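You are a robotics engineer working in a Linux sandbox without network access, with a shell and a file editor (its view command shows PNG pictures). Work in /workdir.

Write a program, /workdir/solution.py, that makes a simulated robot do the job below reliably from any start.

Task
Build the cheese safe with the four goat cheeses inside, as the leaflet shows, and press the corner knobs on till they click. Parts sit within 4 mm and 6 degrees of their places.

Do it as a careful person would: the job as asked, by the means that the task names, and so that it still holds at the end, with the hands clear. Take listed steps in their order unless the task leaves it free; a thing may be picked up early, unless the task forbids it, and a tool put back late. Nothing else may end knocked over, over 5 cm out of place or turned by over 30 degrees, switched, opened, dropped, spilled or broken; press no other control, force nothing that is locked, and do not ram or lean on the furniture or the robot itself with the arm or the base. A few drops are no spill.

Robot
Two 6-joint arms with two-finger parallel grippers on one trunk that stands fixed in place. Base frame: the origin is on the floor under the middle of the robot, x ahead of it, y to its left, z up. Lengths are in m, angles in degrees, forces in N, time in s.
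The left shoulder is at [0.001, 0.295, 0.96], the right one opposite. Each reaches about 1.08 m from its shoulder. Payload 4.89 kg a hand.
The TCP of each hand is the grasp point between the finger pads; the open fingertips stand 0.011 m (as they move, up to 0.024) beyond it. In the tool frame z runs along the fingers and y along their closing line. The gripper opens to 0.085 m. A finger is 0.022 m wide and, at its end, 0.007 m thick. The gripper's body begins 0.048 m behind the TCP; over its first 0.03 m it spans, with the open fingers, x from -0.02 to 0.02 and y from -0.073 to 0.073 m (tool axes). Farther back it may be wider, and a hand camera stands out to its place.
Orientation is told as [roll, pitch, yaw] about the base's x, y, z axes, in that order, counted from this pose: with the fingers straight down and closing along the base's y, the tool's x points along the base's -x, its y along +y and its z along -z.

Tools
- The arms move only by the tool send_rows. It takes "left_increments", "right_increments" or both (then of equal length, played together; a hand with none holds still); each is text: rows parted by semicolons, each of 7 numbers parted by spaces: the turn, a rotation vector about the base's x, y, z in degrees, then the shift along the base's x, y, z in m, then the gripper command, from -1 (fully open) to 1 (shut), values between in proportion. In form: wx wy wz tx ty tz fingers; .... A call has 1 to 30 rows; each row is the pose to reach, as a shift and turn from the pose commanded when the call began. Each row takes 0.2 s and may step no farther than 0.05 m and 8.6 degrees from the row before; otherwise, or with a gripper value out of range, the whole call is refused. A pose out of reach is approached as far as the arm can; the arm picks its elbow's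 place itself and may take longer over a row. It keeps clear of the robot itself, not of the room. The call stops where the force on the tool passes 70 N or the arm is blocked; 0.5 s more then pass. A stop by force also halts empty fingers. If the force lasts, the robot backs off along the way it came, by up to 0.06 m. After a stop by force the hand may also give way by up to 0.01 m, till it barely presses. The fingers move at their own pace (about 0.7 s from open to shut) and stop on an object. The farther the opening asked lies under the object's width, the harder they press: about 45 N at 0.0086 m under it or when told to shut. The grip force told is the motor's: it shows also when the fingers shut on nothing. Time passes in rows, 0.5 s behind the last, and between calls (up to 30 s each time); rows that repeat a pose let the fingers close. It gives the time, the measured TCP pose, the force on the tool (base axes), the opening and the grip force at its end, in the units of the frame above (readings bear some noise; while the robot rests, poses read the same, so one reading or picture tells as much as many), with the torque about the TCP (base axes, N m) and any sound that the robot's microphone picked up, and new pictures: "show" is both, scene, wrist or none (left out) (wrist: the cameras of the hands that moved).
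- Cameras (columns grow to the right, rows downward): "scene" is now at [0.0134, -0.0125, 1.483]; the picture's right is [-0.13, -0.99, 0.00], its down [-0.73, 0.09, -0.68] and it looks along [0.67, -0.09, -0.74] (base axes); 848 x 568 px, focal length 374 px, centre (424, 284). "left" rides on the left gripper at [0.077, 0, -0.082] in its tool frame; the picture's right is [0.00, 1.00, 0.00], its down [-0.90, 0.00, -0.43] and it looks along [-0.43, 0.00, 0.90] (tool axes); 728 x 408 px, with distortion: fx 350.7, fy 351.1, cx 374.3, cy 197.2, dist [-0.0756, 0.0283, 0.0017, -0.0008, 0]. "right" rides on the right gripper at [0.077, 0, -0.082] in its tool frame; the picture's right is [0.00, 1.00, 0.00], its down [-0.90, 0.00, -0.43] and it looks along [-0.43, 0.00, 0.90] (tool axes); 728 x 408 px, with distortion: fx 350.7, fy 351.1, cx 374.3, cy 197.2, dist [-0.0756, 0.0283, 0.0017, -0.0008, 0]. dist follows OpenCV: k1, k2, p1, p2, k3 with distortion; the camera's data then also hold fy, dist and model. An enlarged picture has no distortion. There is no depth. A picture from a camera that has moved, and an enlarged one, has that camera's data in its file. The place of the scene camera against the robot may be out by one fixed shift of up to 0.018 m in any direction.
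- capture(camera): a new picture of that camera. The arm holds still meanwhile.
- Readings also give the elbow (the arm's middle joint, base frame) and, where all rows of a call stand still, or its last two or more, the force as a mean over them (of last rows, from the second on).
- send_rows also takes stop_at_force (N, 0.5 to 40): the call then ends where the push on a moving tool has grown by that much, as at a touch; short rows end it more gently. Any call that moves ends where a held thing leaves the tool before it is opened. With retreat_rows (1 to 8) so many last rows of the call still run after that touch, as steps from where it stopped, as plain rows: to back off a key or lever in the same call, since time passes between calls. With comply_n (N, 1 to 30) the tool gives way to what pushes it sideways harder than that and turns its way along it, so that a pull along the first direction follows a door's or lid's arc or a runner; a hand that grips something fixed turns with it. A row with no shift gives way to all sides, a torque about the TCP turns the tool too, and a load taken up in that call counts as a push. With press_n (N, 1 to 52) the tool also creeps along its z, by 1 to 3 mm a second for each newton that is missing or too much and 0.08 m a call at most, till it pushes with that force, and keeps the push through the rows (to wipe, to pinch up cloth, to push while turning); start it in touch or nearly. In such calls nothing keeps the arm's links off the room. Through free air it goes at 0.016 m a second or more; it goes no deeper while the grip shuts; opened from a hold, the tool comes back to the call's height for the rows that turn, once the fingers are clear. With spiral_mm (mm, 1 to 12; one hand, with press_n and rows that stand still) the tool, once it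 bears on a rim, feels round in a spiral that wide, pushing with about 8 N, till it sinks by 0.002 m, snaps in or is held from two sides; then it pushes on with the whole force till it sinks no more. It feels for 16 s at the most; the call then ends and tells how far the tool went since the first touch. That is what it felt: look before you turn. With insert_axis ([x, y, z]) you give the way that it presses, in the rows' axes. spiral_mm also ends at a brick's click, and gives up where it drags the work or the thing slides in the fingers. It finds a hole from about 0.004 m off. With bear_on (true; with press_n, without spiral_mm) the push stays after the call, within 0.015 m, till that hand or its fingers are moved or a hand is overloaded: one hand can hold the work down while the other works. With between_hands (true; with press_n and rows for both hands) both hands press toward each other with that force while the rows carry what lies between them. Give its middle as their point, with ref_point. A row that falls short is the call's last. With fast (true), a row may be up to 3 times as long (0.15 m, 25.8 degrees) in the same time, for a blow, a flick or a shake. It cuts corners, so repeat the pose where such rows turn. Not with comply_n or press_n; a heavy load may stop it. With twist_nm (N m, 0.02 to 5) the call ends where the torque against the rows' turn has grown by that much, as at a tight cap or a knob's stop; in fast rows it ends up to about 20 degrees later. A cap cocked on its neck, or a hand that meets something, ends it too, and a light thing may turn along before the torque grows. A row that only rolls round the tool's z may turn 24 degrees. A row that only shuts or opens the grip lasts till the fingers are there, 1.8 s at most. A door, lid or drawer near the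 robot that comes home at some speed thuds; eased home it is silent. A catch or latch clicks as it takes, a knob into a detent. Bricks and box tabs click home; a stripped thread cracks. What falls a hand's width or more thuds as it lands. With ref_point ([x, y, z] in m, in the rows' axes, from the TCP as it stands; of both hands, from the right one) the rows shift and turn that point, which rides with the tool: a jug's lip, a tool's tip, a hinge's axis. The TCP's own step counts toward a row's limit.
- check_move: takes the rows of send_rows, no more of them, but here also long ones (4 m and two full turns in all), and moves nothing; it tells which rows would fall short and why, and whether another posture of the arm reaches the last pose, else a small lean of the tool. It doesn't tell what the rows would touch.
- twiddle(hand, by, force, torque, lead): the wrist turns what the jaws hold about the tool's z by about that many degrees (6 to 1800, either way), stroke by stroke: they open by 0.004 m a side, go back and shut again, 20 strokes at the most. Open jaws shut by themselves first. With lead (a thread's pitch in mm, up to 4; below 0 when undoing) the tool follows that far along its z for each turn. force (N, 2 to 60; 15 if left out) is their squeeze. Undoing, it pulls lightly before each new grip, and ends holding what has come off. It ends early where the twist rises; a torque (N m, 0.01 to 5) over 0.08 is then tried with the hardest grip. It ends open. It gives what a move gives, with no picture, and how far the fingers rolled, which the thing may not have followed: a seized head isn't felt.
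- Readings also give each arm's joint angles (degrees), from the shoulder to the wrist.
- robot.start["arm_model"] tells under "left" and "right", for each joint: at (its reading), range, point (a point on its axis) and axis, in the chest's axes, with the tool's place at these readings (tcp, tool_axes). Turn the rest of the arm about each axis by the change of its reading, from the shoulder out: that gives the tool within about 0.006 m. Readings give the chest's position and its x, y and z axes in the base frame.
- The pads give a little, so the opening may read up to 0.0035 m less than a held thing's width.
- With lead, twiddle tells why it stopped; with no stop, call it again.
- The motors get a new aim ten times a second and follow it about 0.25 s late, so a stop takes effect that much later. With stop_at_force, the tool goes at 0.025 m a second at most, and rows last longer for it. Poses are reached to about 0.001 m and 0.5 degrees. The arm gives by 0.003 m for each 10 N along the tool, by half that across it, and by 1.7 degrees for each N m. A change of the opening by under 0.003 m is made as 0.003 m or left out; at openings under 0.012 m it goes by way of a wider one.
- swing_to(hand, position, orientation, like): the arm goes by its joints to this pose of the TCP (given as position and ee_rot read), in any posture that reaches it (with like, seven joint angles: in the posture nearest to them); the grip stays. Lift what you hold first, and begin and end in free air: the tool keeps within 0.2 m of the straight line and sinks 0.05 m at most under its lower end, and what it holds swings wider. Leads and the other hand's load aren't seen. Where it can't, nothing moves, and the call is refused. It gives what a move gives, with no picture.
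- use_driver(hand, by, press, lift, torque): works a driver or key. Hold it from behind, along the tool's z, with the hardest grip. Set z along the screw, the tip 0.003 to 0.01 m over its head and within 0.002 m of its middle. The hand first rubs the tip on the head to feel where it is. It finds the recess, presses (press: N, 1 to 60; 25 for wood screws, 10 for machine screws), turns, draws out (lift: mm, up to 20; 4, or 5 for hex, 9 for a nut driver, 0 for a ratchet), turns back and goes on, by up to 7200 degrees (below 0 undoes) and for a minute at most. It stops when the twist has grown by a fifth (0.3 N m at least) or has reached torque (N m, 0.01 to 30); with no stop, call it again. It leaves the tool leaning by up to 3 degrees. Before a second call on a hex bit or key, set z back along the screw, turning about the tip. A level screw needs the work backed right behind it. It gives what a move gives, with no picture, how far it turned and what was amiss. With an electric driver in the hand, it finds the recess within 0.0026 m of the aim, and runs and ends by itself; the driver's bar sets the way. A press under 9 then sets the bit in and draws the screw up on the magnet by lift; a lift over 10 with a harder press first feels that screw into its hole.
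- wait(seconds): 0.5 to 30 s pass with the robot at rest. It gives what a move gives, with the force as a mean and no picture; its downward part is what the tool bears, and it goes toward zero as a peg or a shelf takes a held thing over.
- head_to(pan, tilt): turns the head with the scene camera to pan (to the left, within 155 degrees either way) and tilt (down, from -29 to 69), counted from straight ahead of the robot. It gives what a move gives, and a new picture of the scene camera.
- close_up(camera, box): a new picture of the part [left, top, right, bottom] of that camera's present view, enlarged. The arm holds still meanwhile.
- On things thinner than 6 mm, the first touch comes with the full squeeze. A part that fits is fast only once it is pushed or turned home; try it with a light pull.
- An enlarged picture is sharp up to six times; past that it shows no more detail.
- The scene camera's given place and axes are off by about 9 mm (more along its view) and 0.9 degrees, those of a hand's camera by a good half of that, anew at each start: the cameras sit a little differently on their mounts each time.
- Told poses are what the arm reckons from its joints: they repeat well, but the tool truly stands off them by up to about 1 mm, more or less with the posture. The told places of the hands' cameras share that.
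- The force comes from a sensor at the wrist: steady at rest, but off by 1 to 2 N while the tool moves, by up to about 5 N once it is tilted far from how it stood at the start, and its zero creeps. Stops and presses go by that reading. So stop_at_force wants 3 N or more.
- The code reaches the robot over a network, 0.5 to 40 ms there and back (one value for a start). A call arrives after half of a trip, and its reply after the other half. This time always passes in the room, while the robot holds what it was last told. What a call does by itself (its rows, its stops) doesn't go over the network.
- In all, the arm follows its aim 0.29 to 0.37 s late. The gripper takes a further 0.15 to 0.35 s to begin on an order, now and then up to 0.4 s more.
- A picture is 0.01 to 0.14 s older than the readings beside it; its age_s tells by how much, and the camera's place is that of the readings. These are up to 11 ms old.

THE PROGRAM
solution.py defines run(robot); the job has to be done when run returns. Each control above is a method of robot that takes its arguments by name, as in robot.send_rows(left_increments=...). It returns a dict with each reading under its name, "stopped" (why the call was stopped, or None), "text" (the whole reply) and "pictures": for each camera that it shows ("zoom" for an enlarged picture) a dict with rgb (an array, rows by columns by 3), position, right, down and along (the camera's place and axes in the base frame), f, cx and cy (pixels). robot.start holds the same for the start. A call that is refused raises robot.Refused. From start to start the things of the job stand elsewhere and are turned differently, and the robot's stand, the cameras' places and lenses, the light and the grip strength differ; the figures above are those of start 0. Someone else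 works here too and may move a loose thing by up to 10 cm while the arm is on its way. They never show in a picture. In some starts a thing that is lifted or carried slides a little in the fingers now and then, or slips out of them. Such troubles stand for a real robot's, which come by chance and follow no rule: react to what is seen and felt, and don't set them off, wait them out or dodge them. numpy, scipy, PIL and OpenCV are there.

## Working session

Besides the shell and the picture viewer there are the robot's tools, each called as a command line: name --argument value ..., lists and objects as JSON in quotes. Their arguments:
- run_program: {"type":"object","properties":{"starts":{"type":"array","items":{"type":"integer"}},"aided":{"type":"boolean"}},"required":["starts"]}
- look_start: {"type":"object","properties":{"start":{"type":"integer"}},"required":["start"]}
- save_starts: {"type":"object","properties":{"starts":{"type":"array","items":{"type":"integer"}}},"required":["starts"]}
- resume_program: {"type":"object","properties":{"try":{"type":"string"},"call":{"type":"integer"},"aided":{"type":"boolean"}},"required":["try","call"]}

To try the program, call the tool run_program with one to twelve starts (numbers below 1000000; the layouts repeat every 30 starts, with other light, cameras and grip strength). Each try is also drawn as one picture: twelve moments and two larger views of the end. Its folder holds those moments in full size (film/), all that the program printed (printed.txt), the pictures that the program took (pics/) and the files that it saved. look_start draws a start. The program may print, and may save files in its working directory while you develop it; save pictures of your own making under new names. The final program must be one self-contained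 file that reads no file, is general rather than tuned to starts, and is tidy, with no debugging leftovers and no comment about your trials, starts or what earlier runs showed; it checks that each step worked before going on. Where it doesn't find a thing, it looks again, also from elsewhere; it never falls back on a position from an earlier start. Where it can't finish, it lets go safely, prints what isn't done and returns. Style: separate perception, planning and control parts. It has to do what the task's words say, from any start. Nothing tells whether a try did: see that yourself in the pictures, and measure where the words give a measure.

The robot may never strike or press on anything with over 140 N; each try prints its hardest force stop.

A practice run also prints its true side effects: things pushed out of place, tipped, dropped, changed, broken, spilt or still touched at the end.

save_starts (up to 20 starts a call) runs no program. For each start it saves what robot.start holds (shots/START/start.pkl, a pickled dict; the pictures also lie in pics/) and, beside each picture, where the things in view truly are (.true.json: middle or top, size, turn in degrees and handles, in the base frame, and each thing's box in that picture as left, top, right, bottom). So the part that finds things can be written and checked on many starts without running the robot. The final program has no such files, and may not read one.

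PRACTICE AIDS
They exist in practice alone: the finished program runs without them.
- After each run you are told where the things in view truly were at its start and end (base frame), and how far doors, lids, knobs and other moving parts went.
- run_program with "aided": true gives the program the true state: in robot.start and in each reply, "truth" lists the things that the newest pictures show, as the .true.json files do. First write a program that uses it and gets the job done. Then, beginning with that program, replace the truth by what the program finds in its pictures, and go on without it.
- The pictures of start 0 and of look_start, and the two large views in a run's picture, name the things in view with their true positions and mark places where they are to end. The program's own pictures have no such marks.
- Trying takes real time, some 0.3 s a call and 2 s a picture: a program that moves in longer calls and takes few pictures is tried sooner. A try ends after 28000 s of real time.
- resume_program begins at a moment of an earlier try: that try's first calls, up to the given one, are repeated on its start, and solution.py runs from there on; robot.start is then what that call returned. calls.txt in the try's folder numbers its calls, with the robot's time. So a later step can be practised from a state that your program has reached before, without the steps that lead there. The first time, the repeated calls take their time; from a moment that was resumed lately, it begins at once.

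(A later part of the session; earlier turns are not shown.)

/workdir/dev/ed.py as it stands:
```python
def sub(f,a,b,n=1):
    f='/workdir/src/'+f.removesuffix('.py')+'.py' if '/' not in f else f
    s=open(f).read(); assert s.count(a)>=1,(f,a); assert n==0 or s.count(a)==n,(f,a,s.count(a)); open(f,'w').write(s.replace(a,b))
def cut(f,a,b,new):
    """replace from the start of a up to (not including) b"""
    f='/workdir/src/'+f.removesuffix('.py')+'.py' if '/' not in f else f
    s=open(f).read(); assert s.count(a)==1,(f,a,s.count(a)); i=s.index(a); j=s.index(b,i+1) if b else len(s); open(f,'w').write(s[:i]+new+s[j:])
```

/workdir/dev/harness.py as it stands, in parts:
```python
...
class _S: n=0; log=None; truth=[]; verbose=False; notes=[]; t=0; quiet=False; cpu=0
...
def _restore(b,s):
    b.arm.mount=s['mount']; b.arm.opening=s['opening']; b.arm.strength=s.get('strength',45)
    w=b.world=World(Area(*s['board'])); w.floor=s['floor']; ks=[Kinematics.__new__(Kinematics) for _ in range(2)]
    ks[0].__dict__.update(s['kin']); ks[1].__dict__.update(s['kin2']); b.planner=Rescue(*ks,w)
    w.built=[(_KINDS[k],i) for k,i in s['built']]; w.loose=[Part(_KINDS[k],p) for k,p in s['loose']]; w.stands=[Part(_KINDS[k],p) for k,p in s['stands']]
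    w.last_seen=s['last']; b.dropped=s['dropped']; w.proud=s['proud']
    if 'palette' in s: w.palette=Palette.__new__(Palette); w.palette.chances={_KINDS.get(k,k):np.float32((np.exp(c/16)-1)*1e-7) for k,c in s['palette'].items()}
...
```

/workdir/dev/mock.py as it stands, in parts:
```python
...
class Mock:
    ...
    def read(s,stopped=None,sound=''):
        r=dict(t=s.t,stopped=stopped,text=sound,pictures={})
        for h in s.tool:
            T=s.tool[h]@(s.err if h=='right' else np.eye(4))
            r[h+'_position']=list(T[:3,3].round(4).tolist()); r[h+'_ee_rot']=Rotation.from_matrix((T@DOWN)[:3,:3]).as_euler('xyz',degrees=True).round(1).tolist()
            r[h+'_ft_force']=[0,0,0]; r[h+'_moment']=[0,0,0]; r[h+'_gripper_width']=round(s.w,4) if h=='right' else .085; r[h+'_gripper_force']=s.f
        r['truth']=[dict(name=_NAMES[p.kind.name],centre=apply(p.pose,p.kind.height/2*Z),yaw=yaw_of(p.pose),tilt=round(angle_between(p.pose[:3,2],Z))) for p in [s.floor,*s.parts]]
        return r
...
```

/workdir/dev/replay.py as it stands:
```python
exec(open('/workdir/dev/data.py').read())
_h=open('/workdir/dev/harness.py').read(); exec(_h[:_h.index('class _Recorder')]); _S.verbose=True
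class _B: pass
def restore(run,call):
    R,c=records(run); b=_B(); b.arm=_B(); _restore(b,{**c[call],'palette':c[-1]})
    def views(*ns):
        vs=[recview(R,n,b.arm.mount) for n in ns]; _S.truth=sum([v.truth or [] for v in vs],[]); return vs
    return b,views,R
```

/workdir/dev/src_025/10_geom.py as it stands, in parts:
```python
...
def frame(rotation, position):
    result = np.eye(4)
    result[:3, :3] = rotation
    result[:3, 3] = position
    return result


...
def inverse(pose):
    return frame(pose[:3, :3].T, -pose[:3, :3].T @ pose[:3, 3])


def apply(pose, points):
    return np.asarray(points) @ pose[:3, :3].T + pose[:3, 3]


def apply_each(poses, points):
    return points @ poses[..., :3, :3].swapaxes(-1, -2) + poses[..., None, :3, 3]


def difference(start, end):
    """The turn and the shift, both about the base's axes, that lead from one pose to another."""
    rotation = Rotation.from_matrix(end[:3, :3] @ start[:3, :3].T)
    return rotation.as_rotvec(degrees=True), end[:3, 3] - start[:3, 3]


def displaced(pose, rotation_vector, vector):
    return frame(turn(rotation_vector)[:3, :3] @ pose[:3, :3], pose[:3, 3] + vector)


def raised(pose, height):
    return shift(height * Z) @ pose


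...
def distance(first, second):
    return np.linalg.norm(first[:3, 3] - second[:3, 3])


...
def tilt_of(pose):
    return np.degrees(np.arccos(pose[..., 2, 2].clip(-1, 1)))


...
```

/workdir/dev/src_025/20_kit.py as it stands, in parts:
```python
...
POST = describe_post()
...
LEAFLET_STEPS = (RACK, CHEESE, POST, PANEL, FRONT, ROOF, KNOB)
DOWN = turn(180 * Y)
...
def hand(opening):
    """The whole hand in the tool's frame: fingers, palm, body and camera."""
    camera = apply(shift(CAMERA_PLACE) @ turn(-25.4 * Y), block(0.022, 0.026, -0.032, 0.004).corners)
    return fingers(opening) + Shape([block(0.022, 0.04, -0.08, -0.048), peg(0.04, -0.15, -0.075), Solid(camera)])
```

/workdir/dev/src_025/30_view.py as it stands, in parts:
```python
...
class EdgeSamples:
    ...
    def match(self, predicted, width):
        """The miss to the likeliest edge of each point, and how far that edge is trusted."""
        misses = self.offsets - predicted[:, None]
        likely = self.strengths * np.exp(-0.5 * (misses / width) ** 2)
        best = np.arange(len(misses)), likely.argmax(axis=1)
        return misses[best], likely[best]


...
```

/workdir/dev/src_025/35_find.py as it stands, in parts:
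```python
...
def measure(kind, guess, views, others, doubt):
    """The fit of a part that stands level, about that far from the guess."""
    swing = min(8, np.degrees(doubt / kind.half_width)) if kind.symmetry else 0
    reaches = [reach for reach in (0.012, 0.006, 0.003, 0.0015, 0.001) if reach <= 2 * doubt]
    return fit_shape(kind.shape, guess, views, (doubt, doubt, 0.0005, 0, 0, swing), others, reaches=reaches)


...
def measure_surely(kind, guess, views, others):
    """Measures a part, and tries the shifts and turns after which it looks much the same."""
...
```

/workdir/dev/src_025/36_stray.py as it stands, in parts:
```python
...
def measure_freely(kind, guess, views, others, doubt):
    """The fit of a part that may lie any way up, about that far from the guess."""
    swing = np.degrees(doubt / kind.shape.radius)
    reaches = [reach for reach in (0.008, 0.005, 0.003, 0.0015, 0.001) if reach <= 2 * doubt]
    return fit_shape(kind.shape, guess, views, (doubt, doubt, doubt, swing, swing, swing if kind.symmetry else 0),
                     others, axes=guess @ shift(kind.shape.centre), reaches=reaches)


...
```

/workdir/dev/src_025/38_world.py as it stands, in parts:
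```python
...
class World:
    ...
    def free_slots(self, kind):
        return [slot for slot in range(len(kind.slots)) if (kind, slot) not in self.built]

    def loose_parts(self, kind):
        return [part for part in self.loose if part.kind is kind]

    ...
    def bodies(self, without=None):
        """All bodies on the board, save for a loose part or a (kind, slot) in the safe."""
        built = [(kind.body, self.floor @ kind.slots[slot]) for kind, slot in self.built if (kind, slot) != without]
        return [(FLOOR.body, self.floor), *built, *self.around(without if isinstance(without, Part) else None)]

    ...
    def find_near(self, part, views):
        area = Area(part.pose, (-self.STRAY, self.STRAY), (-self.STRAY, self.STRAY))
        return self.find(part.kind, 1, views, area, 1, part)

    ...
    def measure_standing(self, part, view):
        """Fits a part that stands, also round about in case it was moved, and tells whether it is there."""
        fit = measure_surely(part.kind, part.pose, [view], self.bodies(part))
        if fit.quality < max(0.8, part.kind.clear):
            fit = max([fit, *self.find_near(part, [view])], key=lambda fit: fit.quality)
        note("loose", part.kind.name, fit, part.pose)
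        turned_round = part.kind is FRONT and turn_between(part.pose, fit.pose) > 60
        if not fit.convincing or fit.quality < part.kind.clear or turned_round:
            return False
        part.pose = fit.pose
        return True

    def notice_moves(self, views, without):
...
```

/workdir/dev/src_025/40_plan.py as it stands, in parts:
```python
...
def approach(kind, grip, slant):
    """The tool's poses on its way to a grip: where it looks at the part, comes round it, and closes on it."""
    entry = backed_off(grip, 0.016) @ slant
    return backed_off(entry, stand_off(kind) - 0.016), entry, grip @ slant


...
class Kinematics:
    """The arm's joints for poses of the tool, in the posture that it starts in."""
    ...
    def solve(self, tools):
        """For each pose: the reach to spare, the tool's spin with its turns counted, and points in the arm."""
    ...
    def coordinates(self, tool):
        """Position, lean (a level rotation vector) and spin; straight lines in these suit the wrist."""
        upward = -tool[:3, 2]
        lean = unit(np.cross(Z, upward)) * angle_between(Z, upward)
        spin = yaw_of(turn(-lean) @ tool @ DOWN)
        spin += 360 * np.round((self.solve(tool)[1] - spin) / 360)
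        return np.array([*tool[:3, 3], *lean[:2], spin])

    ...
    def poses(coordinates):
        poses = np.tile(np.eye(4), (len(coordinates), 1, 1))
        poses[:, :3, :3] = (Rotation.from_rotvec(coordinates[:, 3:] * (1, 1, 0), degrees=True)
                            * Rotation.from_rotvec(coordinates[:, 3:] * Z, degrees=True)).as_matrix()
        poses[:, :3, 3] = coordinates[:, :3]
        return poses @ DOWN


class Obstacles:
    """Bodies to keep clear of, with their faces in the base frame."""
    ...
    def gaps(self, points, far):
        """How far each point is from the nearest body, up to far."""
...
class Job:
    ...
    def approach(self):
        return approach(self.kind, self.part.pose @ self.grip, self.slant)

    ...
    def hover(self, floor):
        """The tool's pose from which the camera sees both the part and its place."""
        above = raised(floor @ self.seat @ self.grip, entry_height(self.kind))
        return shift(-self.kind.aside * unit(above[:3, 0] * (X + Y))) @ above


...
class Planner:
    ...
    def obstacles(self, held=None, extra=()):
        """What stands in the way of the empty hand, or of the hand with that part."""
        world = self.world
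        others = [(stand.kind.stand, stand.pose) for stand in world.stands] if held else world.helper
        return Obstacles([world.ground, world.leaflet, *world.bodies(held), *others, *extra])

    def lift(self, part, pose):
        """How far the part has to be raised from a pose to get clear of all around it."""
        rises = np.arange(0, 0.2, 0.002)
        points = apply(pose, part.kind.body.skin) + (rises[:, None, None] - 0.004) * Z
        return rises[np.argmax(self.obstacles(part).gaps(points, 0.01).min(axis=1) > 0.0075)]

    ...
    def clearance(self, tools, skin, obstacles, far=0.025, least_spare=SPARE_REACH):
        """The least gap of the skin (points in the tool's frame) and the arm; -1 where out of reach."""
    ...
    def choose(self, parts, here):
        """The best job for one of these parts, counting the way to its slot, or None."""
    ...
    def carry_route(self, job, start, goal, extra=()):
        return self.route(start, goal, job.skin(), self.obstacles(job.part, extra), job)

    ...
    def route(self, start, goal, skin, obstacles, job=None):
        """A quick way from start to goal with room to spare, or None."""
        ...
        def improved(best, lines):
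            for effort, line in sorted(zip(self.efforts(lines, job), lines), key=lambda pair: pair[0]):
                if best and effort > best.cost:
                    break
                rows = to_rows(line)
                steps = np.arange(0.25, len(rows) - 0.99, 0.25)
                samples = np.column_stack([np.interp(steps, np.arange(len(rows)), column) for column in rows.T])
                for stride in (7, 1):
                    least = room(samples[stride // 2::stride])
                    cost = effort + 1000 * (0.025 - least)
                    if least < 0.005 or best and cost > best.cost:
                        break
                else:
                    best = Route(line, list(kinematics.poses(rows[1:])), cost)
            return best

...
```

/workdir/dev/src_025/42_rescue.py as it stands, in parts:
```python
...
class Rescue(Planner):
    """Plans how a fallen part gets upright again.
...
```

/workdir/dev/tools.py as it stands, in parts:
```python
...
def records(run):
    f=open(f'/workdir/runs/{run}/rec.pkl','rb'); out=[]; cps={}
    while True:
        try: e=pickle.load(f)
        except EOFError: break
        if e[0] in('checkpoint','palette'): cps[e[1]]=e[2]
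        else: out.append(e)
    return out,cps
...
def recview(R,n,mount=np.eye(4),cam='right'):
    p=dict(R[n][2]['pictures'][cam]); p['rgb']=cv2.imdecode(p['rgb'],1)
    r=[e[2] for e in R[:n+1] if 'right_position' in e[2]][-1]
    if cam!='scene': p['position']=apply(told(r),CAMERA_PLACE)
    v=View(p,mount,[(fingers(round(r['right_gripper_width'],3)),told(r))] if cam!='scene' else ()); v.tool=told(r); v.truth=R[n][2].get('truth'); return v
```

```bash
cd /workdir; export OMP_NUM_THREADS=1 OPENBLAS_NUM_THREADS=1; cat > /tmp/t394b.py <<'E'
exec(open('/workdir/dev/replay.py').read())
b,views,R=restore('025_start394',25)
w=b.world
p=min(w.loose_parts(POST),key=lambda p:np.linalg.norm(apply(inverse(w.board.pose),p.pose[:3,3])[:2]-(0.145,-0.035)))
K=Kinematics(R[0][2],'right')
def pose(r): return frame(Rotation.from_euler('xyz',r['right_ee_rot'],degrees=True).as_matrix(),r['right_position'])@DOWN
ob=Obstacles([(POST.body,p.pose)])
prev=None
for n in range(24,42):
    name,kw,r=R[n]
    if name!='send_rows': continue
    if prev is not None:
        rows=[np.array(x.split(),float) for x in kw['right_increments'].split(';')]
        ps=[prev]+[displaced(prev,x[:3],x[3:6]) for x in rows]
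        out=[]
        for a,c in zip(ps,ps[1:]):
            ss=np.array([displaced(a,*(s*d for d in difference(a,c))) for s in (0.25,.5,.75,1)])
            g=ob.gaps(apply_each(ss,hand(0.062).skin),0.06).min()
            l=K.solve(ss)[2]; gl=(ob.gaps(l,0.2)-K.RADII).min()
            uvh=apply(inverse(w.board.pose),c[:3,3])
            out.append('%s/%d/%d'%((uvh*1000).round().astype(int).tolist(),g*1000,gl*1000))
        print(n,' '.join(out))
    prev=pose(r)
E
python /tmp/t394b.py
```

```text
26 [11, -22, 156]/60/100 [22, -45, 154]/48/100 [33, -69, 152]/41/100 [44, -92, 150]/40/100 [55, -115, 147]/42/100 [66, -138, 145]/58/100 [77, -162, 143]/60/100 [77, -162, 143]/60/100 [106, -154, 136]/60/100 [106, -154, 136]/60/100 [128, -129, 107]/45/71 [150, -105, 78]/20/42
28 [150, -105, 59]/20/23 [150, -105, 42]/20/15 [150, -105, 26]/20/11
29 [150, -104, 25]/19/10
30 [150, -104, 26]/19/10
31 [150, -104, 32]/19/12 [150, -104, 38]/19/14 [150, -104, 38]/19/14 [134, -93, 77]/11/11 [119, -82, 117]/5/51 [103, -72, 156]/5/90 [88, -61, 196]/10/100 [88, -61, 196]/20/100 [65, -32, 182]/24/100 [42, -2, 167]/34/100 [19, 27, 153]/51/100 [-4, 56, 139]/60/100 [-4, 56, 139]/60/100 [-19, 44, 109]/60/100 [-33, 33, 79]/60/100 [-33, 33, 79]/60/100
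33 [-33, 33, 79]/60/100 [-33, 33, 60]/60/100
34 [-33, 34, 66]/60/100 [-33, 34, 84]/60/100 [-33, 34, 101]/60/100 [-33, 34, 119]/60/100
36 [-8, 32, 148]/60/100 [18, 29, 177]/60/100 [43, 27, 205]/60/100 [68, 25, 234]/60/100 [68, 25, 234]/60/100 [103, 0, 231]/55/100 [139, -24, 229]/52/100 [174, -49, 226]/50/100 [209, -73, 224]/47/100 [231, -105, 234]/53/100 [231, -105, 234]/60/100 [231, -105, 195]/60/100 [231, -105, 156]/52/100 [231, -105, 117]/48/81 [231, -105, 78]/41/56
38 [230, -104, 59]/40/44 [230, -104, 42]/40/27 [230, -104, 26]/40/25
39 [230, -105, 25]/40/24
40 [230, -105, 25]/40/24
41 [230, -105, 31]/40/24 [230, -105, 37]/40/24 [230, -105, 37]/40/24 [191, -105, 52]/25/26 [153, -105, 67]/20/24 [114, -105, 82]/18/35 [76, -106, 97]/17/50 [76, -106, 97]/18/61 [54, -69, 88]/10/52 [33, -33, 79]/14/48 [33, -33, 79]/28/55
```

```bash
cd /workdir; cat dev/mock.py; sed -n 100,235p src/10_geom.py; nproc
```

```text
"""A crude offline stand-in for the robot (flat rendering, no dynamics), to shake out logic errors."""
import sys,os,glob,json,pickle
exec(''.join(open(f).read() for f in sorted(glob.glob('/workdir/src/*.py')))+open('/workdir/dev/harness.py').read()+"\n_RESUME=''\n")
LAYOUT={RACK:[(-.3,.105,0)],CHEESE:[(u,-.105,0) for u in(.15,.23,.31,.39)],POST:[(u,v,0) for u in(.145,.2) for v in(-.035,.025)],PANEL:[(u,-.061,90) for u in(-.418,-.362,-.306)],FRONT:[(-.25,-.061,90)],ROOF:[(.34,.05,0)],KNOB:[(u,v,0) for u in(-.14,-.195) for v in(-.107,-.047)]}
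COL={FLOOR:(215,150,70),RACK:(215,180,120),CHEESE:(225,225,210),POST:(220,185,110),PANEL:(50,110,85),FRONT:(150,40,35),ROOF:(220,190,115),KNOB:(70,38,25)}
DARK=(60,35,25)
def painted(k):
    out=[(s,COL[k]) for s in k.shape.solids]
    if k is ROOF: out=[out[0]]+[(s,DARK) for s,c in out[1:]]
    if k is FRONT: out[-2]=(out[-2][0],(220,215,190)); out[-1]=(out[-1][0],(200,160,60))
    for i,m in enumerate(m for m in k.shape.marks if len(m)>2): out.append((Solid(np.vstack([m+[0,0,1e-4],m-[0,0,1e-3]])),(50,55,60) if k is FLOOR and i==0 else DARK))
    return out
PAINT={k:painted(k) for k in COL}
class Mock:
    class Refused(Exception): pass
    def __init__(s,n,events=()):
        s.st=st=pickle.load(open(f'/workdir/shots/{n}/start.pkl','rb')); s.rng=np.random.default_rng(n); s.events=list(events); s.n=0
        t=[t for t in json.load(open(f'/workdir/shots/{n}/pics/000_scene.true.json'))['things'] if 'floor' in t['name']][0]
        s.F=F=shift([*t['centre'][:2],0.742])@turn(t['yaw']*Z); s.floor=Part(FLOOR,F)
        s.parts=[Part(k,F@shift([u,v,0])@turn(a*Z)) for k,L in LAYOUT.items() for u,v,a in L]
        s.static=[(box((-.6,.6),(-.27,.32),(-.05,-.012)),(200,140,70),F@shift([0,.1,0])),(box((-.44,.445),(-.146,.184),(-.012,0)),(125,128,135),F)]
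        s.static+=[(so,DARK,p.pose) for p in s.parts if p.kind.stand for so in p.kind.stand.solids]
        s.tool={h:frame(Rotation.from_euler('xyz',st[h+'_ee_rot'],degrees=True).as_matrix(),st[h+'_position'])@DOWN for h in('left','right')}
        s.w=0.085; s.f=0; s.held=None; s.t=0; s.err=np.eye(4); s.clicked=set()
        s.cam=inverse(s.tool['right'])@View(st['pictures']['right']).told; s.cam[:3,3]=CAMERA_PLACE
        s.mount=shift(s.rng.normal(0,.003,3))@turn(s.rng.normal(0,.3,3)); s.smount=shift(s.rng.normal(0,.005,3))@turn(s.rng.normal(0,.5,3))
        s.start={**st,**s.read()}; s.rays={}
    def read(s,stopped=None,sound=''):
        r=dict(t=s.t,stopped=stopped,text=sound,pictures={})
        for h in s.tool:
            T=s.tool[h]@(s.err if h=='right' else np.eye(4))
            r[h+'_position']=list(T[:3,3].round(4).tolist()); r[h+'_ee_rot']=Rotation.from_matrix((T@DOWN)[:3,:3]).as_euler('xyz',degrees=True).round(1).tolist()
            r[h+'_ft_force']=[0,0,0]; r[h+'_moment']=[0,0,0]; r[h+'_gripper_width']=round(s.w,4) if h=='right' else .085; r[h+'_gripper_force']=s.f
        r['truth']=[dict(name=_NAMES[p.kind.name],centre=apply(p.pose,p.kind.height/2*Z),yaw=yaw_of(p.pose),tilt=round(angle_between(p.pose[:3,2],Z))) for p in [s.floor,*s.parts]]
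        return r
    def render(s,pic,told,mount,extra):
        v=View({**pic,'position':told[:3,3],'right':told[:3,0],'down':told[:3,1],'along':told[:3,2]},mount); W,H=v.size
        if W not in s.rays:
            xy=(np.dstack(np.meshgrid(np.arange(W),np.arange(H)))-v.middle)/v.focal
            if v.distortion is not None: xy=cv2.undistortPoints(xy.reshape(-1,1,2),np.eye(3),np.array(v.distortion,float)).reshape(H,W,2)
            s.rays[W]=np.dstack([xy,np.ones((H,W))]).astype(np.float32)
        R=s.rays[W]; im=np.zeros((H,W,3),np.float32)+(110,60,50); dep=np.full((H,W),9.,np.float32)
        for so,col,T in s.static+[(so,c,p.pose) for p in [s.floor,*s.parts] for so,c in PAINT[p.kind]]+extra:
            L=inverse(v.pose)@T; c=apply(L,so.corners)
            if c[:,2].max()<0.01: continue
            if c[:,2].min()<0.02: x0,y0,x1,y1=0,0,W,H
            else: px=v.pixels(c); m=3+0.04*np.ptp(px,axis=0).max(); x0,y0=np.maximum(px.min(0)-m,0).astype(int); x1,y1=np.minimum(px.max(0)+m,(W,H)).astype(int)
            if x1<=x0 or y1<=y0: continue
            n=(so.planes[:,:3]@L[:3,:3].T).astype(np.float32); d=(so.planes[:,3]-n@L[:3,3]).astype(np.float32)
            rate=R[y0:y1,x0:x1]@n.T; rate[np.abs(rate)<1e-9]=1e-9; t=-d/rate
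            en=np.where(rate<0,t,-1); k=en.argmax(-1); en=en.max(-1); hit=(en<np.where(rate>0,t,9).min(-1))&(en>0)&(en<dep[y0:y1,x0:x1])
            sh=0.68+0.32*(so.planes[:,:3]@T[:3,:3].T)@unit(np.array([-.45,.2,.87]))
            dep[y0:y1,x0:x1][hit]=en[hit]; im[y0:y1,x0:x1][hit]=sh[k[hit]][:,None]*col
        im=cv2.GaussianBlur(im,(0,0),0.8)+s.rng.normal(0,1.5,im.shape)
        return {**pic,'rgb':im.clip(0,255).astype(np.uint8),'position':told[:3,3],'right':told[:3,0],'down':told[:3,1],'along':told[:3,2]}
    def tick(s):
        s.n+=1
        for e in list(s.events):
            if e(s): s.events.remove(e)
    def capture(s,camera):
        s.tick(); pic=s.st['pictures'][camera]; T=s.tool['right']@s.err
        p=s.render(pic,View(pic).told,s.smount,[]) if camera=='scene' else s.render(pic,T@s.cam,s.mount,[(so,(30,30,30),T) for so in fingers(round(s.w,3)).solids[1:3]+fingers(round(s.w,3)).solids[5:7]]+[(so,(30,30,30) if i%2==0 else (130,130,130),T@shift((0,np.sign(so.centre[1])*(s.w-.085)/2,fingertip(s.w)-fingertip(.085)))) for i,so in enumerate(open_pads().solids)])
        return dict(stopped=None,text='',pictures={camera:p},truth=s.read()['truth'])
    def head_to(s,pan,tilt): return s.capture('scene')
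    def wait(s,seconds): return s.read()
    def support(s,p):
        """The height at which the part comes to rest where it is, and the slot's pose if it's over one."""
        k=p.kind
        for sl in k.slots:
            for a in np.arange(0,360,k.symmetry) if k.symmetry else [yaw_of(inverse(s.floor.pose@sl)@p.pose)]:
                S=s.floor.pose@sl@turn(a*Z); low=k.body.corners[k.body.corners[:,2]<1e-4]
                miss=np.linalg.norm((apply(S,low)-apply(p.pose,low))[:,:2],axis=1).max()
                if miss<0.0018 or (not k.travel and miss<0.01): return S[2,3],(S if k.travel else None)
                if miss<0.01: return S[2,3]+k.travel,None
        inside=np.abs(apply(inverse(s.floor.pose),p.pose[:3,3])[:2]).max()<0.095
        return 0.742+(max(0.03,*[q.pose[2,3]-.742+.01 for q in s.parts if q.kind in(RACK,ROOF) and q is not p and distance(q.pose,s.floor.pose)<.16]+[0]) if inside else 0),None
    def send_rows(s,left_increments=None,right_increments=None,**kw):
        s.tick(); h='left' if left_increments else 'right'; rows=np.array([[float(x) for x in r.split()] for r in (left_increments or right_increments).split(';')])
        A=prev=s.tool[h]; assert len(rows)<=30 and np.abs(rows[:,6]).max()<=1; stopped=None; sound=''
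        for r in rows:
            B=displaced(A,r[:3],r[3:6]); a,d=difference(prev,B)
            if np.linalg.norm(a)>8.6 or np.linalg.norm(d)>0.05: raise s.Refused('row too long')
            prev=B
        s.t+=0.2*len(rows)+0.7
        if h=='left': s.tool[h]=B; return s.read()
        if np.abs(rows[:,:6]).max()>1e-4: s.err=shift(s.rng.normal(0,.0002,3))@turn(s.rng.normal(0,.1,3))
        want=(1-rows[-1,6])/2*.085
        if s.held and want>s.held[0].kind.hold.width+.001: s.drop()
        for r in rows:
            B=displaced(A,r[:3],r[3:6]); T=B@s.err
            if s.held:
                p,G=s.held; old=p.pose; p.pose=T@inverse(G); z,S=s.support(p); sinking=p.pose[2,3]<old[2,3]-0.001 and np.linalg.norm((p.pose-old)[:2,3])<0.004
                if p.kind is KNOB and S is not None and id(p) not in s.clicked and sinking and p.pose[2,3]<z+0.003:
                    if kw.get('stop_at_force',70)<15: z+=0.003
                    else: s.clicked.add(id(p)); sound='heard: snap'
                if p.pose[2,3]<z-0.0005 and sinking:
                    B=raised(B,z-p.pose[2,3]); p.pose=raised(p.pose,z-p.pose[2,3]); stopped='stopped: the force on the tool changed'
            s.tool[h]=B; T=B@s.err
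            pts=apply(T,hand(round(max(s.w,want),3)).skin)
            for q in [s.floor,*s.parts]:
                if not(s.held and q is s.held[0]) and q.kind.body.gap(apply(inverse(q.pose),pts)).min()<-0.001: print('MOCK: hand touches',q.kind.name,'call',s.n)
            if stopped: break
        if not s.held and want<0.001 and kw.get('stop_at_force',0)>30:
            tip=apply(s.tool[h],fingertip(0.)*Z)
            for p in s.parts:
                if p.kind is KNOB and np.linalg.norm((tip-p.pose[:3,3])[:2])<0.008 and tip[2]<p.pose[2,3]+.023:
                    p.pose[2,3]=0.742+ROOF_TOP; s.tool[h]=raised(s.tool[h],p.pose[2,3]+.023-tip[2]); stopped='stopped: force'
                    if id(p) not in s.clicked: s.clicked.add(id(p)); sound='heard: snap'
            return s.read(stopped,sound)
        if not s.held:
            s.w=want; s.f=0 if want>0.001 else 45
            for p in s.parts:
                c=apply(inverse(T)@p.pose,p.kind.hold.height*Z)
                if want<p.kind.hold.width and np.linalg.norm(c)<0.027 and abs(c[1])<0.012:
                    p.pose=shift(-c[1]*T[:3,1])@p.pose; s.held=(p,inverse(p.pose)@T); s.w=p.kind.hold.width; s.f=6 if want else 45
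        return s.read(stopped,sound)
    def drop(s):
        p=s.held[0]; s.held=None; z,S=s.support(p); hz=p.pose[2,3]
        p.pose=levelled(p.pose) if S is None else S.copy(); p.pose[2,3]=hz if p.kind is KNOB and S is not None and id(p) not in s.clicked and hz<z+.011 else z
    def report(s):
        bad=[]
        for p in s.parts:
            d=min(distance(p.pose,s.floor.pose@sl) for sl in p.kind.slots)
            if d>0.003: bad.append((p.kind.name,round(d,3)))
        print('MOCK RESULT',bad or 'all in place','clicks',len(s.clicked))
if __name__=='__main__':
    os.makedirs('/tmp/mock/'+sys.argv[1],exist_ok=True); os.chdir('/tmp/mock/'+sys.argv[1]); ev=[]
    if len(sys.argv)>2: exec(open('/workdir/dev/events.py').read()); ev=eval(sys.argv[2])
    m=Mock(int(sys.argv[1]),ev); run(m); m.report()
        self.triangles = hull.points[hull.simplices]
        self.planes = np.unique(hull.equations.round(7), axis=0)
        self.centre = self.corners.mean(axis=0)
        self.radius = np.linalg.norm(self.corners - self.centre, axis=1).max()
        normals = hull.equations[:, :3]
        self.edges = np.array([
            [*hull.points[np.delete(hull.simplices[face], corner)], normals[face], normals[other]]
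            for face in range(len(normals)) for corner, other in enumerate(hull.neighbors[face])
            if other > face and normals[face] @ normals[other] < 0.9999])

    def gap(self, points):
        """How far points lie outside (a lower bound; negative inside)."""
        return (points @ self.planes[:, :3].T + self.planes[:, 3]).max(axis=-1)

    def hides(self, points, eye, inset):
        """Whether the solid, shrunk by inset, stands between each point and the eye."""
        height = points @ self.planes[:, :3].T + self.planes[:, 3] + inset
        rate = (eye - points) @ self.planes[:, :3].T
        crossing = -height / np.where(np.abs(rate) < 1e-12, 1e-12, rate)
        enter = np.where(rate < 0, crossing, 0).max(axis=1).clip(0)
        return enter < np.where(rate >= 0, crossing, 1).min(axis=1).clip(max=1)


def box(xs, ys, zs):
    return Solid(list(itertools.product(xs, ys, zs)))


def block(half_x, half_y, bottom, top):
    return box((-half_x, half_x), (-half_y, half_y), (bottom, top))


def circle(radius, height, centre=(0, 0), sides=32):
    angles = np.arange(sides) * 2 * np.pi / sides
    return np.c_[centre[0] + radius * np.cos(angles), centre[1] + radius * np.sin(angles),
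                 np.full(sides, height)]


def square(half, height, centre=(0, 0)):
    return np.array([[centre[0] + a * half, centre[1] + b * half, height]
                     for a, b in ((1, 1), (-1, 1), (-1, -1), (1, -1))])


def turned_solid(*profile, sides=32):
    """A convex solid of revolution from (radius, height) pairs."""
    return Solid(np.vstack([circle(radius, height, sides=sides) for radius, height in profile]))


def peg(radius, bottom, top):
    return turned_solid((radius, bottom), (radius, top), sides=16)


class Shape:
    """A union of solids, with marks (closed lines) on faces that look up."""

    PIECE = 0.002

    def __init__(self, solids, marks=()):
        self.solids = solids
        self.marks = marks
        self.corners = np.vstack([solid.corners for solid in solids])
        self.centre = (self.corners.min(axis=0) + self.corners.max(axis=0)) / 2
        self.radius = np.linalg.norm(self.corners - self.centre, axis=1).max()

    def gap(self, points):
        return np.min([solid.gap(points) for solid in self.solids], axis=0)

    def middle(self, pose):
        return apply(pose, self.centre)

    def moved(self, pose):
        return Shape([Solid(apply(pose, solid.corners)) for solid in self.solids],
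                     [apply(pose, mark) for mark in self.marks])

    def __add__(self, other):
        return Shape([*self.solids, *other.solids], [*self.marks, *other.marks])

    def skin(self):
        """Points all over the surface, corners first; the larger a solid, the wider apart."""
        points = []
        for solid in self.solids:
            pitch = np.clip(solid.radius / 3, 0.006, 0.014)
            shares = np.linspace(0, 1, int(4 * solid.radius / pitch) + 2)
            weights = np.array([[a, b, 1 - a - b] for a in shares for b in shares if a + b < 1.0001])
            cloud = np.vstack([solid.corners, (weights @ solid.triangles).reshape(-1, 3)])
            first = np.unique(np.round(cloud / pitch), axis=0, return_index=True)[1]
            points.append(cloud[np.union1d(first, np.arange(len(solid.corners)))])
        return np.vstack(points)

    def core(self):
        """Some points that lie evenly spread in the shape."""
        points = np.random.default_rng(0).uniform(self.corners.min(axis=0), self.corners.max(axis=0), (4000, 3))
        return points[self.gap(points) < -0.001][:80]

    def _cut(self, edges):
        pieces = []
        for start, end, first, second in edges:
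            count = int(np.ceil(np.linalg.norm(end - start) / self.PIECE))
            knots = np.linspace(start, end, count + 1)
            pieces += [[a, b, first, second] for a, b in zip(knots, knots[1:])]
        return np.array(pieces).reshape(-1, 4, 3)

    def pieces(self):
        """Short pieces of the union's edges and marks: two ends and two face normals each."""
        pieces = self._cut(np.vstack([solid.edges for solid in self.solids]))
        middle, first, second = pieces[:, :2].mean(axis=1), pieces[:, 2], pieces[:, 3]
        beside = [self.gap(middle + 1e-4 * unit(way)) < 0
                  for way in (first - 0.5 * second, second - 0.5 * first, first + second)]
        real = (beside[0] == beside[1]) & ~beside[2]
        lines = [[a, b, Z, Z] for mark in self.marks for a, b in zip(mark, np.roll(mark, 1, axis=0))]
        return np.vstack([pieces[real], self._cut(lines)])

    def sharp(self):
        cosine = np.einsum("ij,ij->i", self.pieces[:, 2], self.pieces[:, 3])
        return (cosine < 0.8) | (cosine > 0.99999)

    def outline(self, eye):
        """The ends of the pieces that show as lines from the eye, given in the shape's frame."""
        facing = np.einsum("ij,ikj->ik", eye - self.pieces[:, 0], self.pieces[:, 2:]) > 0
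        shown = (facing[:, 0] != facing[:, 1]) | (facing[:, 0] & self.sharp)
        return self.pieces[shown, 0], self.pieces[shown, 1]

    def hides(self, points, eye, inset):
        hidden = np.zeros(len(points), bool)
        sight = unit(points - eye)
        for solid in self.solids:
            toward = solid.centre - eye
            near = (toward @ toward - (sight @ toward) ** 2 < (solid.radius - inset) ** 2) & ~hidden
            if near.any():
                hidden[near] = solid.hides(points[near], eye, inset)
        return hidden


2
```

```bash
cd /workdir; export OMP_NUM_THREADS=1 OPENBLAS_NUM_THREADS=1; sed -n 1,69p dev/harness.py | grep -n "_restore\|checkpoint" -A8 | cut -c1-260 | head -50; cat > /tmp/audit.py <<'E'
import sys
exec(open('/workdir/dev/replay.py').read())
_S.verbose=False
if len(sys.argv)>2: exec(open(sys.argv[2]).read())
def pose(r): return frame(Rotation.from_euler('xyz',r['right_ee_rot'],degrees=True).as_matrix(),r['right_position'])@DOWN
def note(*a): pass
def audit(pl,route,start,skin,ob):
    rows=np.array([pl.kinematics.coordinates(t) for t in [start,*route.rows]])
    st=np.arange(0,len(rows)-0.99,0.125)
    s=np.column_stack([np.interp(st,np.arange(len(rows)),c) for c in rows.T])
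    g=pl.clearance(pl.kinematics.poses(s),skin,ob,least_spare=0)
    un=np.minimum(*(gap+0.25*np.linalg.norm(s[:,:3]-e[:3],axis=1) for gap,e in zip(g[[0,-1]],rows[[0,-1]])))
    return np.min(g[g<un-0.001],initial=0.025)
for run in sys.argv[1].split(','):
    R,c=records(run); out=[]
    for call in sorted(k for k in c if k>0):
        b=_B(); b.arm=_B(); _restore(b,{**c[call],'palette':c[-1]}); w=b.world
        pl=Rescue(Kinematics(R[0][2],'right'),Kinematics(R[0][2],'left'),w)
        kind=next((k for k in LEAFLET_STEPS if w.free_slots(k)),None)
        if kind is None: continue
        parts=[p for p in w.loose_parts(kind) if not p.views]
        if not parts: continue
        here=next(pose(R[n][2]) for n in range(call,0,-1) if 'right_position' in R[n][2] and R[n][0]=='send_rows')
        job=pl.choose(parts,here)
        if not job: out.append(kind.name[:2]+':none'); continue
        skin=hand(max(job.opening,R[call-1][2].get('right_gripper_width',0.03))).skin
        t=pl.route(here,job.approach()[0],skin,pl.obstacles())
        lifted=raised(job.part.pose@job.grip,pl.lift(job.part,job.part.pose))
        r=pl.carry_route(job,lifted,job.hover(w.floor))
        top=max(((x@inverse(job.grip))[2,3] for x in r.rows))-w.board.pose[2,3]
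        out.append('%s:%d/%d(n%d,h%d)'%(kind.name[:2],1000*audit(pl,t,here,skin,pl.obstacles()) if t else -1,1000*audit(pl,r,lifted,job.skin(),pl.obstacles(job.part)),len(r.rows),top*100))
    print(run,' '.join(out),flush=True)
E
(python /tmp/audit.py 025_start394,025_start396,025_start398,025_start401 > /tmp/a1.txt 2>&1 &  python /tmp/audit.py 025_start397,025_start403,025_start404,025_start405 > /tmp/a2.txt 2>&1; wait); cat /tmp/a1.txt /tmp/a2.txt
```

```text
29:def _restore(b,s):
30-    b.arm.mount=s['mount']; b.arm.opening=s['opening']; b.arm.strength=s.get('strength',45)
31-    w=b.world=World(Area(*s['board'])); w.floor=s['floor']; ks=[Kinematics.__new__(Kinematics) for _ in range(2)]
32-    ks[0].__dict__.update(s['kin']); ks[1].__dict__.update(s['kin2']); b.planner=Rescue(*ks,w)
33-    w.built=[(_KINDS[k],i) for k,i in s['built']]; w.loose=[Part(_KINDS[k],p) for k,p in s['loose']]; w.stands=[Part(_KINDS[k],p) for k,p in s['stands']]
34-    w.last_seen=s['last']; b.dropped=s['dropped']; w.proud=s['proud']
35-    if 'palette' in s: w.palette=Palette.__new__(Palette); w.palette.chances={_KINDS.get(k,k):np.float32((np.exp(c/16)-1)*1e-7) for k,c in s['palette'].items()}
36-def _where(kind,pose,w):
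37-    m=kind.shape.middle(pose); T=[t for t in _S.truth if t['name']==_NAMES[kind.name]]; s='uvh %s tilt %.0f yaw %.0f'%(apply(inverse(w.floor),m).round(4),tilt_of(pose),yaw_of(inverse(w.floor)@pose))
--
43:    if tag=='checkpoint':
44:        if _S.rec: _pk.dump(('checkpoint',_S.n,_state(a[0])),_S.rec); _S.rec.flush()
45-        _log('== call',_S.n,'t %.0f cpu %.0f'%(_S.t,_time.process_time()),'built',len(a[0].world.built))
46-    elif tag=='mount': _log('mount',_d(np.eye(4),a[0]),'q %.2f'%a[1].quality,'floor',a[1].pose[:3,3],_true('floor',a[1].pose),show=True)
47-    elif tag=='surveyed':
48-        w=a[0]
49-        if _S.rec: _pk.dump(('palette',-1,_pack(w.palette)),_S.rec)
50-        _log('found',{k.name[:5]:len(w.loose_parts(k)) for k in LEAFLET_STEPS},show=True)
51-        for p in w.loose: _log('  ',p.kind.name,(inverse(w.floor)@p.pose)[:3,3],round(yaw_of(inverse(w.floor)@p.pose),1),_true(p.kind.name,p.pose))
52-    elif tag=='loose': _log(' loose',a[0],'q %.2f/%.0f'%(a[1].quality,a[1].length),_d(a[2],a[1].pose),_true(a[0],a[1].pose))
025_start394 ra:24/23(n8,h7) ch:24/10(n12,h14) ch:21/12(n7,h7) ch:24/7(n12,h10) ch:23/5(n12,h8) po:24/24(n13,h6) po:24/6(n13,h9) po:24/6(n16,h9) po:24/24(n27,h8) ga:24/24(n11,h20) ga:24/22(n14,h20) ga:24/18(n15,h19) fr:24/17(n17,h23) ro:24/24(n15,h23) kn:24/19(n9,h19) kn:24/24(n13,h24) kn:24/24(n13,h23) kn:24/24(n8,h20)
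025_start396 ra:24/22(n8,h7) ch:24/9(n13,h17) ch:21/12(n7,h7) ch:24/5(n14,h13) ch:24/4(n12,h8) po:24/24(n13,h6) po:24/6(n13,h9) po:24/24(n24,h5) po:24/24(n14,h10) ga:23/24(n11,h20) ga:24/22(n14,h20) ga:24/24(n15,h21) fr:24/18(n17,h23) ro:24/23(n15,h23) kn:24/21(n13,h19) kn:24/12(n10,h18) kn:24/24(n10,h21) kn:24/24(n8,h20)
025_start398 ra:24/22(n8,h7) ch:24/10(n12,h14) ch:22/12(n7,h7) ch:24/5(n14,h13) ch:24/8(n13,h9) po:24/24(n13,h6) po:24/6(n13,h9) po:24/24(n24,h5) po:24/16(n13,h13) ga:24/24(n19,h22) ga:24/20(n14,h22) ga:24/24(n15,h20) fr:24/24(n18,h24) ro:24/24(n15,h25) kn:24/21(n13,h19) kn:24/24(n11,h21) kn:24/21(n13,h23) kn:24/24(n8,h20)
025_start401 ra:24/24(n8,h7) ch:24/9(n13,h17) ch:21/11(n7,h7) ch:24/7(n13,h13) ch:24/14(n14,h11) po:24/24(n15,h6) po:24/5(n14,h13) po:24/24(n24,h5) po:24/21(n13,h16) ga:24/24(n11,h19) ga:24/22(n14,h20) ga:23/12(n15,h18) fr:24/12(n17,h20) ro:24/17(n15,h24) kn:24/20(n13,h19) kn:24/24(n11,h20) kn:24/24(n8,h21) kn:24/22(n13,h21)
025_start397 ra:24/24(n8,h7) ch:24/9(n13,h17) ch:24/12(n7,h7) ch:24/7(n13,h13) ch:23/5(n12,h8) po:23/24(n15,h6) po:24/5(n14,h13) po:24/24(n24,h5) po:24/21(n13,h16) ga:24/21(n17,h20) ga:24/20(n14,h22) ga:24/24(n14,h20) fr:24/13(n17,h20) ro:24/24(n16,h22) kn:24/20(n13,h19) kn:22/24(n11,h20) kn:24/24(n8,h21) kn:24/24(n8,h20)
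025_start403 ra:24/22(n8,h7) ch:24/9(n7,h11) ch:24/7(n15,h16) ch:24/5(n14,h13) ch:24/8(n13,h9) po:24/24(n13,h6) po:24/6(n13,h9) po:24/18(n16,h8) po:24/24(n24,h5) ga:24/18(n15,h22) ga:24/20(n14,h22) ga:24/14(n15,h20) fr:24/18(n17,h23) ro:24/24(n15,h23) kn:24/21(n13,h19) kn:24/10(n10,h18) kn:24/24(n8,h21) kn:24/23(n10,h20)
025_start404 ra:24/22(n8,h7) ch:20/10(n12,h14) ch:21/12(n7,h7) ch:24/5(n14,h13) ch:24/4(n12,h8) po:24/24(n13,h6) po:24/6(n13,h8) po:24/24(n24,h5) po:24/24(n14,h11) ga:24/9(n10,h18) ga:24/22(n14,h20) ga:24/24(n13,h20) fr:24/17(n17,h23) ro:24/19(n14,h22) kn:24/21(n13,h19) kn:21/10(n10,h18) kn:24/24(n10,h21) kn:24/24(n8,h20)
025_start405 ra:24/22(n8,h7) ch:24/5(n7,h13) ch:24/6(n15,h16) ch:24/5(n14,h13) ch:24/4(n12,h8) po:24/24(n13,h6) po:24/20(n14,h13) po:24/24(n24,h5) po:24/24(n14,h10) ga:24/9(n10,h17) ga:24/22(n14,h20) ga:24/24(n15,h20) fr:24/18(n17,h23) ro:24/24(n16,h22) kn:24/20(n10,h19) kn:24/23(n8,h20) kn:24/13(n13,h20) kn:24/22(n13,h21)
```

```bash
cd /workdir; export OMP_NUM_THREADS=1 OPENBLAS_NUM_THREADS=1; python - <<'E'
exec(open('/workdir/dev/ed.py').read())
sub('40_plan.py',"cost = effort + 1000 * (0.025 - least)","cost = effort + 1000 * (0.025 - least) + 8000 * max(0.015 - least, 0)")
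E
grep -n "8000" src/40_plan.py; cat dev/lib.py | head -5
time (python /tmp/audit.py 025_start394,025_start396,025_start398,025_start401 > /tmp/b1.txt 2>&1 &  python /tmp/audit.py 025_start397,025_start403,025_start404,025_start405 > /tmp/b2.txt 2>&1; wait); cat /tmp/b1.txt /tmp/b2.txt
```

```text
386:                    cost = effort + 1000 * (0.025 - least) + 8000 * max(0.015 - least, 0)
import glob as _g
exec(''.join(open(f).read() for f in sorted(_g.glob('/workdir/src/*.py'))+['/workdir/dev/tools.py']))
import json
NAMES={'rack':'drying rack','cheese':'goat cheese','post':'grooved post','gauze panel':'gauze panel','front panel':'front panel','roof':'safe roof','knob':'corner knob','floor':'cheese safe floor'}
def tpose(t): return shift([*t['centre'][:2],0.742])@turn(t['yaw']*Z)
025_start394 ra:24/23(n8,h7) ch:24/15(n13,h15) ch:21/15(n11,h10) ch:24/24(n16,h18) ch:23/17(n13,h10) po:24/20(n13,h5) po:24/24(n12,h15) po:24/24(n19,h14) po:24/24(n24,h7) ga:24/24(n11,h20) ga:24/22(n14,h20) ga:24/18(n15,h19) fr:24/14(n16,h22) ro:24/24(n15,h23) kn:24/24(n10,h20) kn:24/24(n14,h23) kn:24/24(n13,h23) kn:24/24(n8,h20)
025_start396 ra:24/22(n8,h7) ch:24/20(n14,h14) ch:21/15(n11,h10) ch:24/24(n16,h18) ch:24/15(n13,h12) po:24/24(n14,h8) po:24/24(n12,h15) po:24/24(n18,h9) po:24/24(n14,h10) ga:23/24(n11,h20) ga:24/22(n14,h20) ga:24/24(n15,h21) fr:24/14(n16,h22) ro:24/23(n15,h23) kn:24/24(n15,h22) kn:24/16(n12,h19) kn:24/24(n10,h21) kn:24/24(n8,h20)
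025_start398 ra:24/22(n8,h7) ch:24/16(n13,h17) ch:22/13(n10,h11) ch:24/24(n16,h18) ch:24/17(n18,h18) po:24/24(n14,h8) po:24/23(n12,h15) po:24/24(n18,h9) po:24/16(n13,h13) ga:24/24(n19,h22) ga:24/22(n11,h24) ga:24/24(n15,h20) fr:24/14(n16,h23) ro:24/24(n15,h25) kn:24/21(n15,h20) kn:24/22(n10,h21) kn:24/23(n14,h22) kn:24/24(n8,h20)
025_start401 ra:24/24(n8,h7) ch:24/16(n13,h17) ch:21/14(n11,h10) ch:24/24(n16,h18) ch:24/14(n13,h12) po:24/24(n17,h8) po:24/9(n14,h12) po:24/24(n25,h5) po:24/21(n13,h16) ga:24/24(n11,h19) ga:24/22(n14,h20) ga:23/24(n17,h20) fr:24/24(n16,h24) ro:24/17(n15,h24) kn:24/24(n15,h22) kn:24/24(n11,h21) kn:24/24(n8,h21) kn:24/22(n13,h21)
025_start397 ra:24/24(n8,h7) ch:24/15(n13,h15) ch:24/14(n11,h10) ch:24/24(n16,h18) ch:24/15(n13,h12) po:23/20(n14,h12) po:24/8(n14,h12) po:24/24(n25,h5) po:24/21(n13,h16) ga:24/21(n17,h20) ga:24/24(n13,h22) ga:24/24(n14,h20) fr:24/19(n14,h22) ro:24/24(n16,h22) kn:24/20(n13,h19) kn:24/20(n9,h21) kn:24/24(n8,h21) kn:24/24(n8,h20)
025_start403 ra:24/22(n8,h7) ch:24/16(n7,h7) ch:24/16(n17,h18) ch:21/22(n15,h19) ch:24/17(n14,h11) po:24/24(n14,h8) po:24/24(n12,h15) po:24/18(n16,h8) po:24/24(n26,h5) ga:24/18(n15,h22) ga:24/24(n12,h22) ga:24/19(n15,h20) fr:24/14(n16,h23) ro:24/24(n15,h23) kn:24/24(n15,h22) kn:24/14(n14,h21) kn:24/24(n8,h21) kn:24/23(n10,h20)
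025_start404 ra:24/22(n8,h7) ch:24/20(n14,h14) ch:21/15(n11,h10) ch:24/17(n17,h19) ch:24/17(n14,h11) po:24/24(n14,h8) po:24/24(n12,h15) po:24/18(n16,h8) po:24/24(n14,h11) ga:24/24(n12,h19) ga:24/22(n14,h20) ga:24/24(n13,h20) fr:24/14(n16,h23) ro:24/19(n14,h22) kn:24/21(n15,h20) kn:21/24(n13,h23) kn:24/24(n10,h21) kn:24/24(n8,h20)
025_start405 ra:24/22(n8,h7) ch:24/16(n7,h7) ch:24/15(n15,h17) ch:24/24(n16,h18) ch:24/15(n13,h12) po:24/24(n14,h8) po:24/24(n12,h15) po:24/24(n18,h9) po:24/24(n14,h10) ga:24/24(n12,h19) ga:24/22(n14,h20) ga:24/24(n15,h20) fr:24/14(n16,h22) ro:24/24(n16,h22) kn:24/24(n10,h20) kn:24/23(n8,h20) kn:24/16(n13,h21) kn:24/22(n13,h21)
real	3m46.272s
user	7m14.790s
sys	0m1.112s
```

```bash
cd /workdir; export OMP_NUM_THREADS=1 OPENBLAS_NUM_THREADS=1; python - <<'E'
exec(open('/workdir/dev/ed.py').read())
sub('38_world.py','''        """Fits a part that stands, also round about in case it was moved, and tells whether it is there."""
        fit = measure_surely(part.kind, part.pose, [view], self.bodies(part))
        if fit.quality < max(0.8, part.kind.clear):
            fit = max([fit, *self.find_near(part, [view])], key=lambda fit: fit.quality)
''','''        """Fits a part that stands, also round about in case it was moved, and tells whether it is there.

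        One view doesn't tell which way a post faces, so a post is taken only as it was known to stand.
        """
        if part.kind is POST:
            fit = measure(POST, part.pose, [view], self.bodies(part), 0.002)
        else:
            fit = measure_surely(part.kind, part.pose, [view], self.bodies(part))
            if fit.quality < max(0.8, part.kind.clear):
                fit = max([fit, *self.find_near(part, [view])], key=lambda fit: fit.quality)
''')
E
cat > /tmp/t399.py <<'E'
exec(open('/workdir/dev/replay.py').read())
import re
def pose(r): return frame(Rotation.from_euler('xyz',r['right_ee_rot'],degrees=True).as_matrix(),r['right_position'])@DOWN
for run in sorted(glob.glob('/workdir/runs/025_*')):
    run=os.path.basename(run); R,c=records(run); out=[]
    log=open(f'/workdir/runs/{run}/log.txt').read().split('\n')
    cp=None; cap=None; first=None
    for l in log:
        m=re.match(r'== call (\d+)',l)
        if m: cp=int(m.group(1))
        m=re.match(r'   #(\d+) capture',l)
        if m: cap=int(m.group(1))
        if l.startswith(' loose post'):
            first=first or cp
            b=_B(); b.arm=_B(); _restore(b,{**c[cp],'palette':c[-1]}); w=b.world
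            b0=_B(); b0.arm=_B(); _restore(b0,{**c[first],'palette':c[-1]})
            v=recview(R,cap,b.arm.mount); tool=v.hand[0][1]
            p=min(w.loose_parts(POST),key=lambda p:np.linalg.norm(apply(p.pose,0.12*Z)-apply(tool,0.085*Z)))
            p0=min(b0.world.loose_parts(POST),key=lambda q:distance(q.pose,p.pose))
            f=measure(POST,p0.pose,[v],w.bodies(p),0.002)
            g=measure_freely(POST,p0.pose,[v],w.bodies(p),0.003)
            out.append('%.2f/%d(%.1f;free %.2f t%.1f)'%(f.quality,f.length,1000*distance(f.pose,p0.pose),g.quality,tilt_of(g.pose)))
    print(run,' '.join(out),flush=True)
E
python /tmp/t399.py
```

```text
025_start394 0.88/378(0.1;free 0.88 t0.4) 0.90/354(1.0;free 0.92 t0.1) 0.86/486(0.8;free 0.89 t0.3) 0.39/816(3.2;free 0.88 t2.0)
025_start395 0.96/408(0.6;free 0.96 t0.2) 0.93/351(0.4;free 0.95 t0.2) 0.91/411(1.2;free 0.96 t0.2) 0.97/378(0.8;free 0.98 t0.2)
025_start396 0.89/459(0.1;free 0.85 t0.2) 0.92/417(1.3;free 0.92 t0.0) 0.94/567(1.2;free 0.93 t0.6) 0.93/465(0.7;free 0.92 t0.1)
025_start397 0.92/411(0.6;free 0.98 t0.2) 0.91/483(1.1;free 0.91 t0.3) 0.93/582(0.7;free 0.96 t0.1) 0.81/453(0.6;free 0.91 t0.4)
025_start398 0.96/429(0.7;free 0.96 t0.1) 0.94/375(0.3;free 0.94 t0.1) 0.97/516(1.0;free 0.99 t0.4) 0.95/423(1.9;free 0.93 t0.2)
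025_start399 0.84/432(0.4;free 0.88 t0.1) 0.93/621(0.9;free 0.93 t0.2) 0.93/441(0.8;free 0.93 t0.2) 0.89/540(0.3;free 0.88 t0.2) 0.79/726(0.8;free 0.83 t0.2) 0.85/633(1.4;free 0.87 t0.2) 0.95/657(0.9;free 0.95 t0.2)
025_start400 0.87/438(0.2;free 0.90 t0.1) 0.89/384(0.9;free 0.87 t0.3) 0.91/480(0.2;free 0.91 t0.1) 0.90/570(0.5;free 0.92 t0.3)
025_start401 0.99/429(0.3;free 0.97 t0.1) 0.99/399(0.3;free 0.98 t0.3) 0.95/588(0.6;free 0.94 t0.2) 0.95/459(0.4;free 0.95 t0.2)
025_start402 0.97/438(0.6;free 0.97 t0.2) 0.96/372(0.2;free 0.95 t0.3) 0.96/426(0.6;free 0.94 t0.1) 0.90/486(0.9;free 0.89 t0.3)
025_start403 0.94/471(0.4;free 0.94 t0.0) 0.94/426(1.1;free 0.96 t0.1) 0.94/519(0.6;free 0.95 t0.2) 0.96/630(0.6;free 0.95 t0.2)
025_start404 0.87/423(0.5;free 0.89 t0.2) 0.92/378(0.9;free 0.91 t0.1) 0.95/573(0.5;free 0.93 t0.1) 0.94/426(1.9;free 0.94 t0.2)
025_start405 0.92/435(1.5;free 0.93 t0.1) 0.91/384(1.0;free 0.95 t0.5) 0.95/534(1.6;free 0.97 t0.4) 0.95/423(1.0;free 0.94 t0.2)
```

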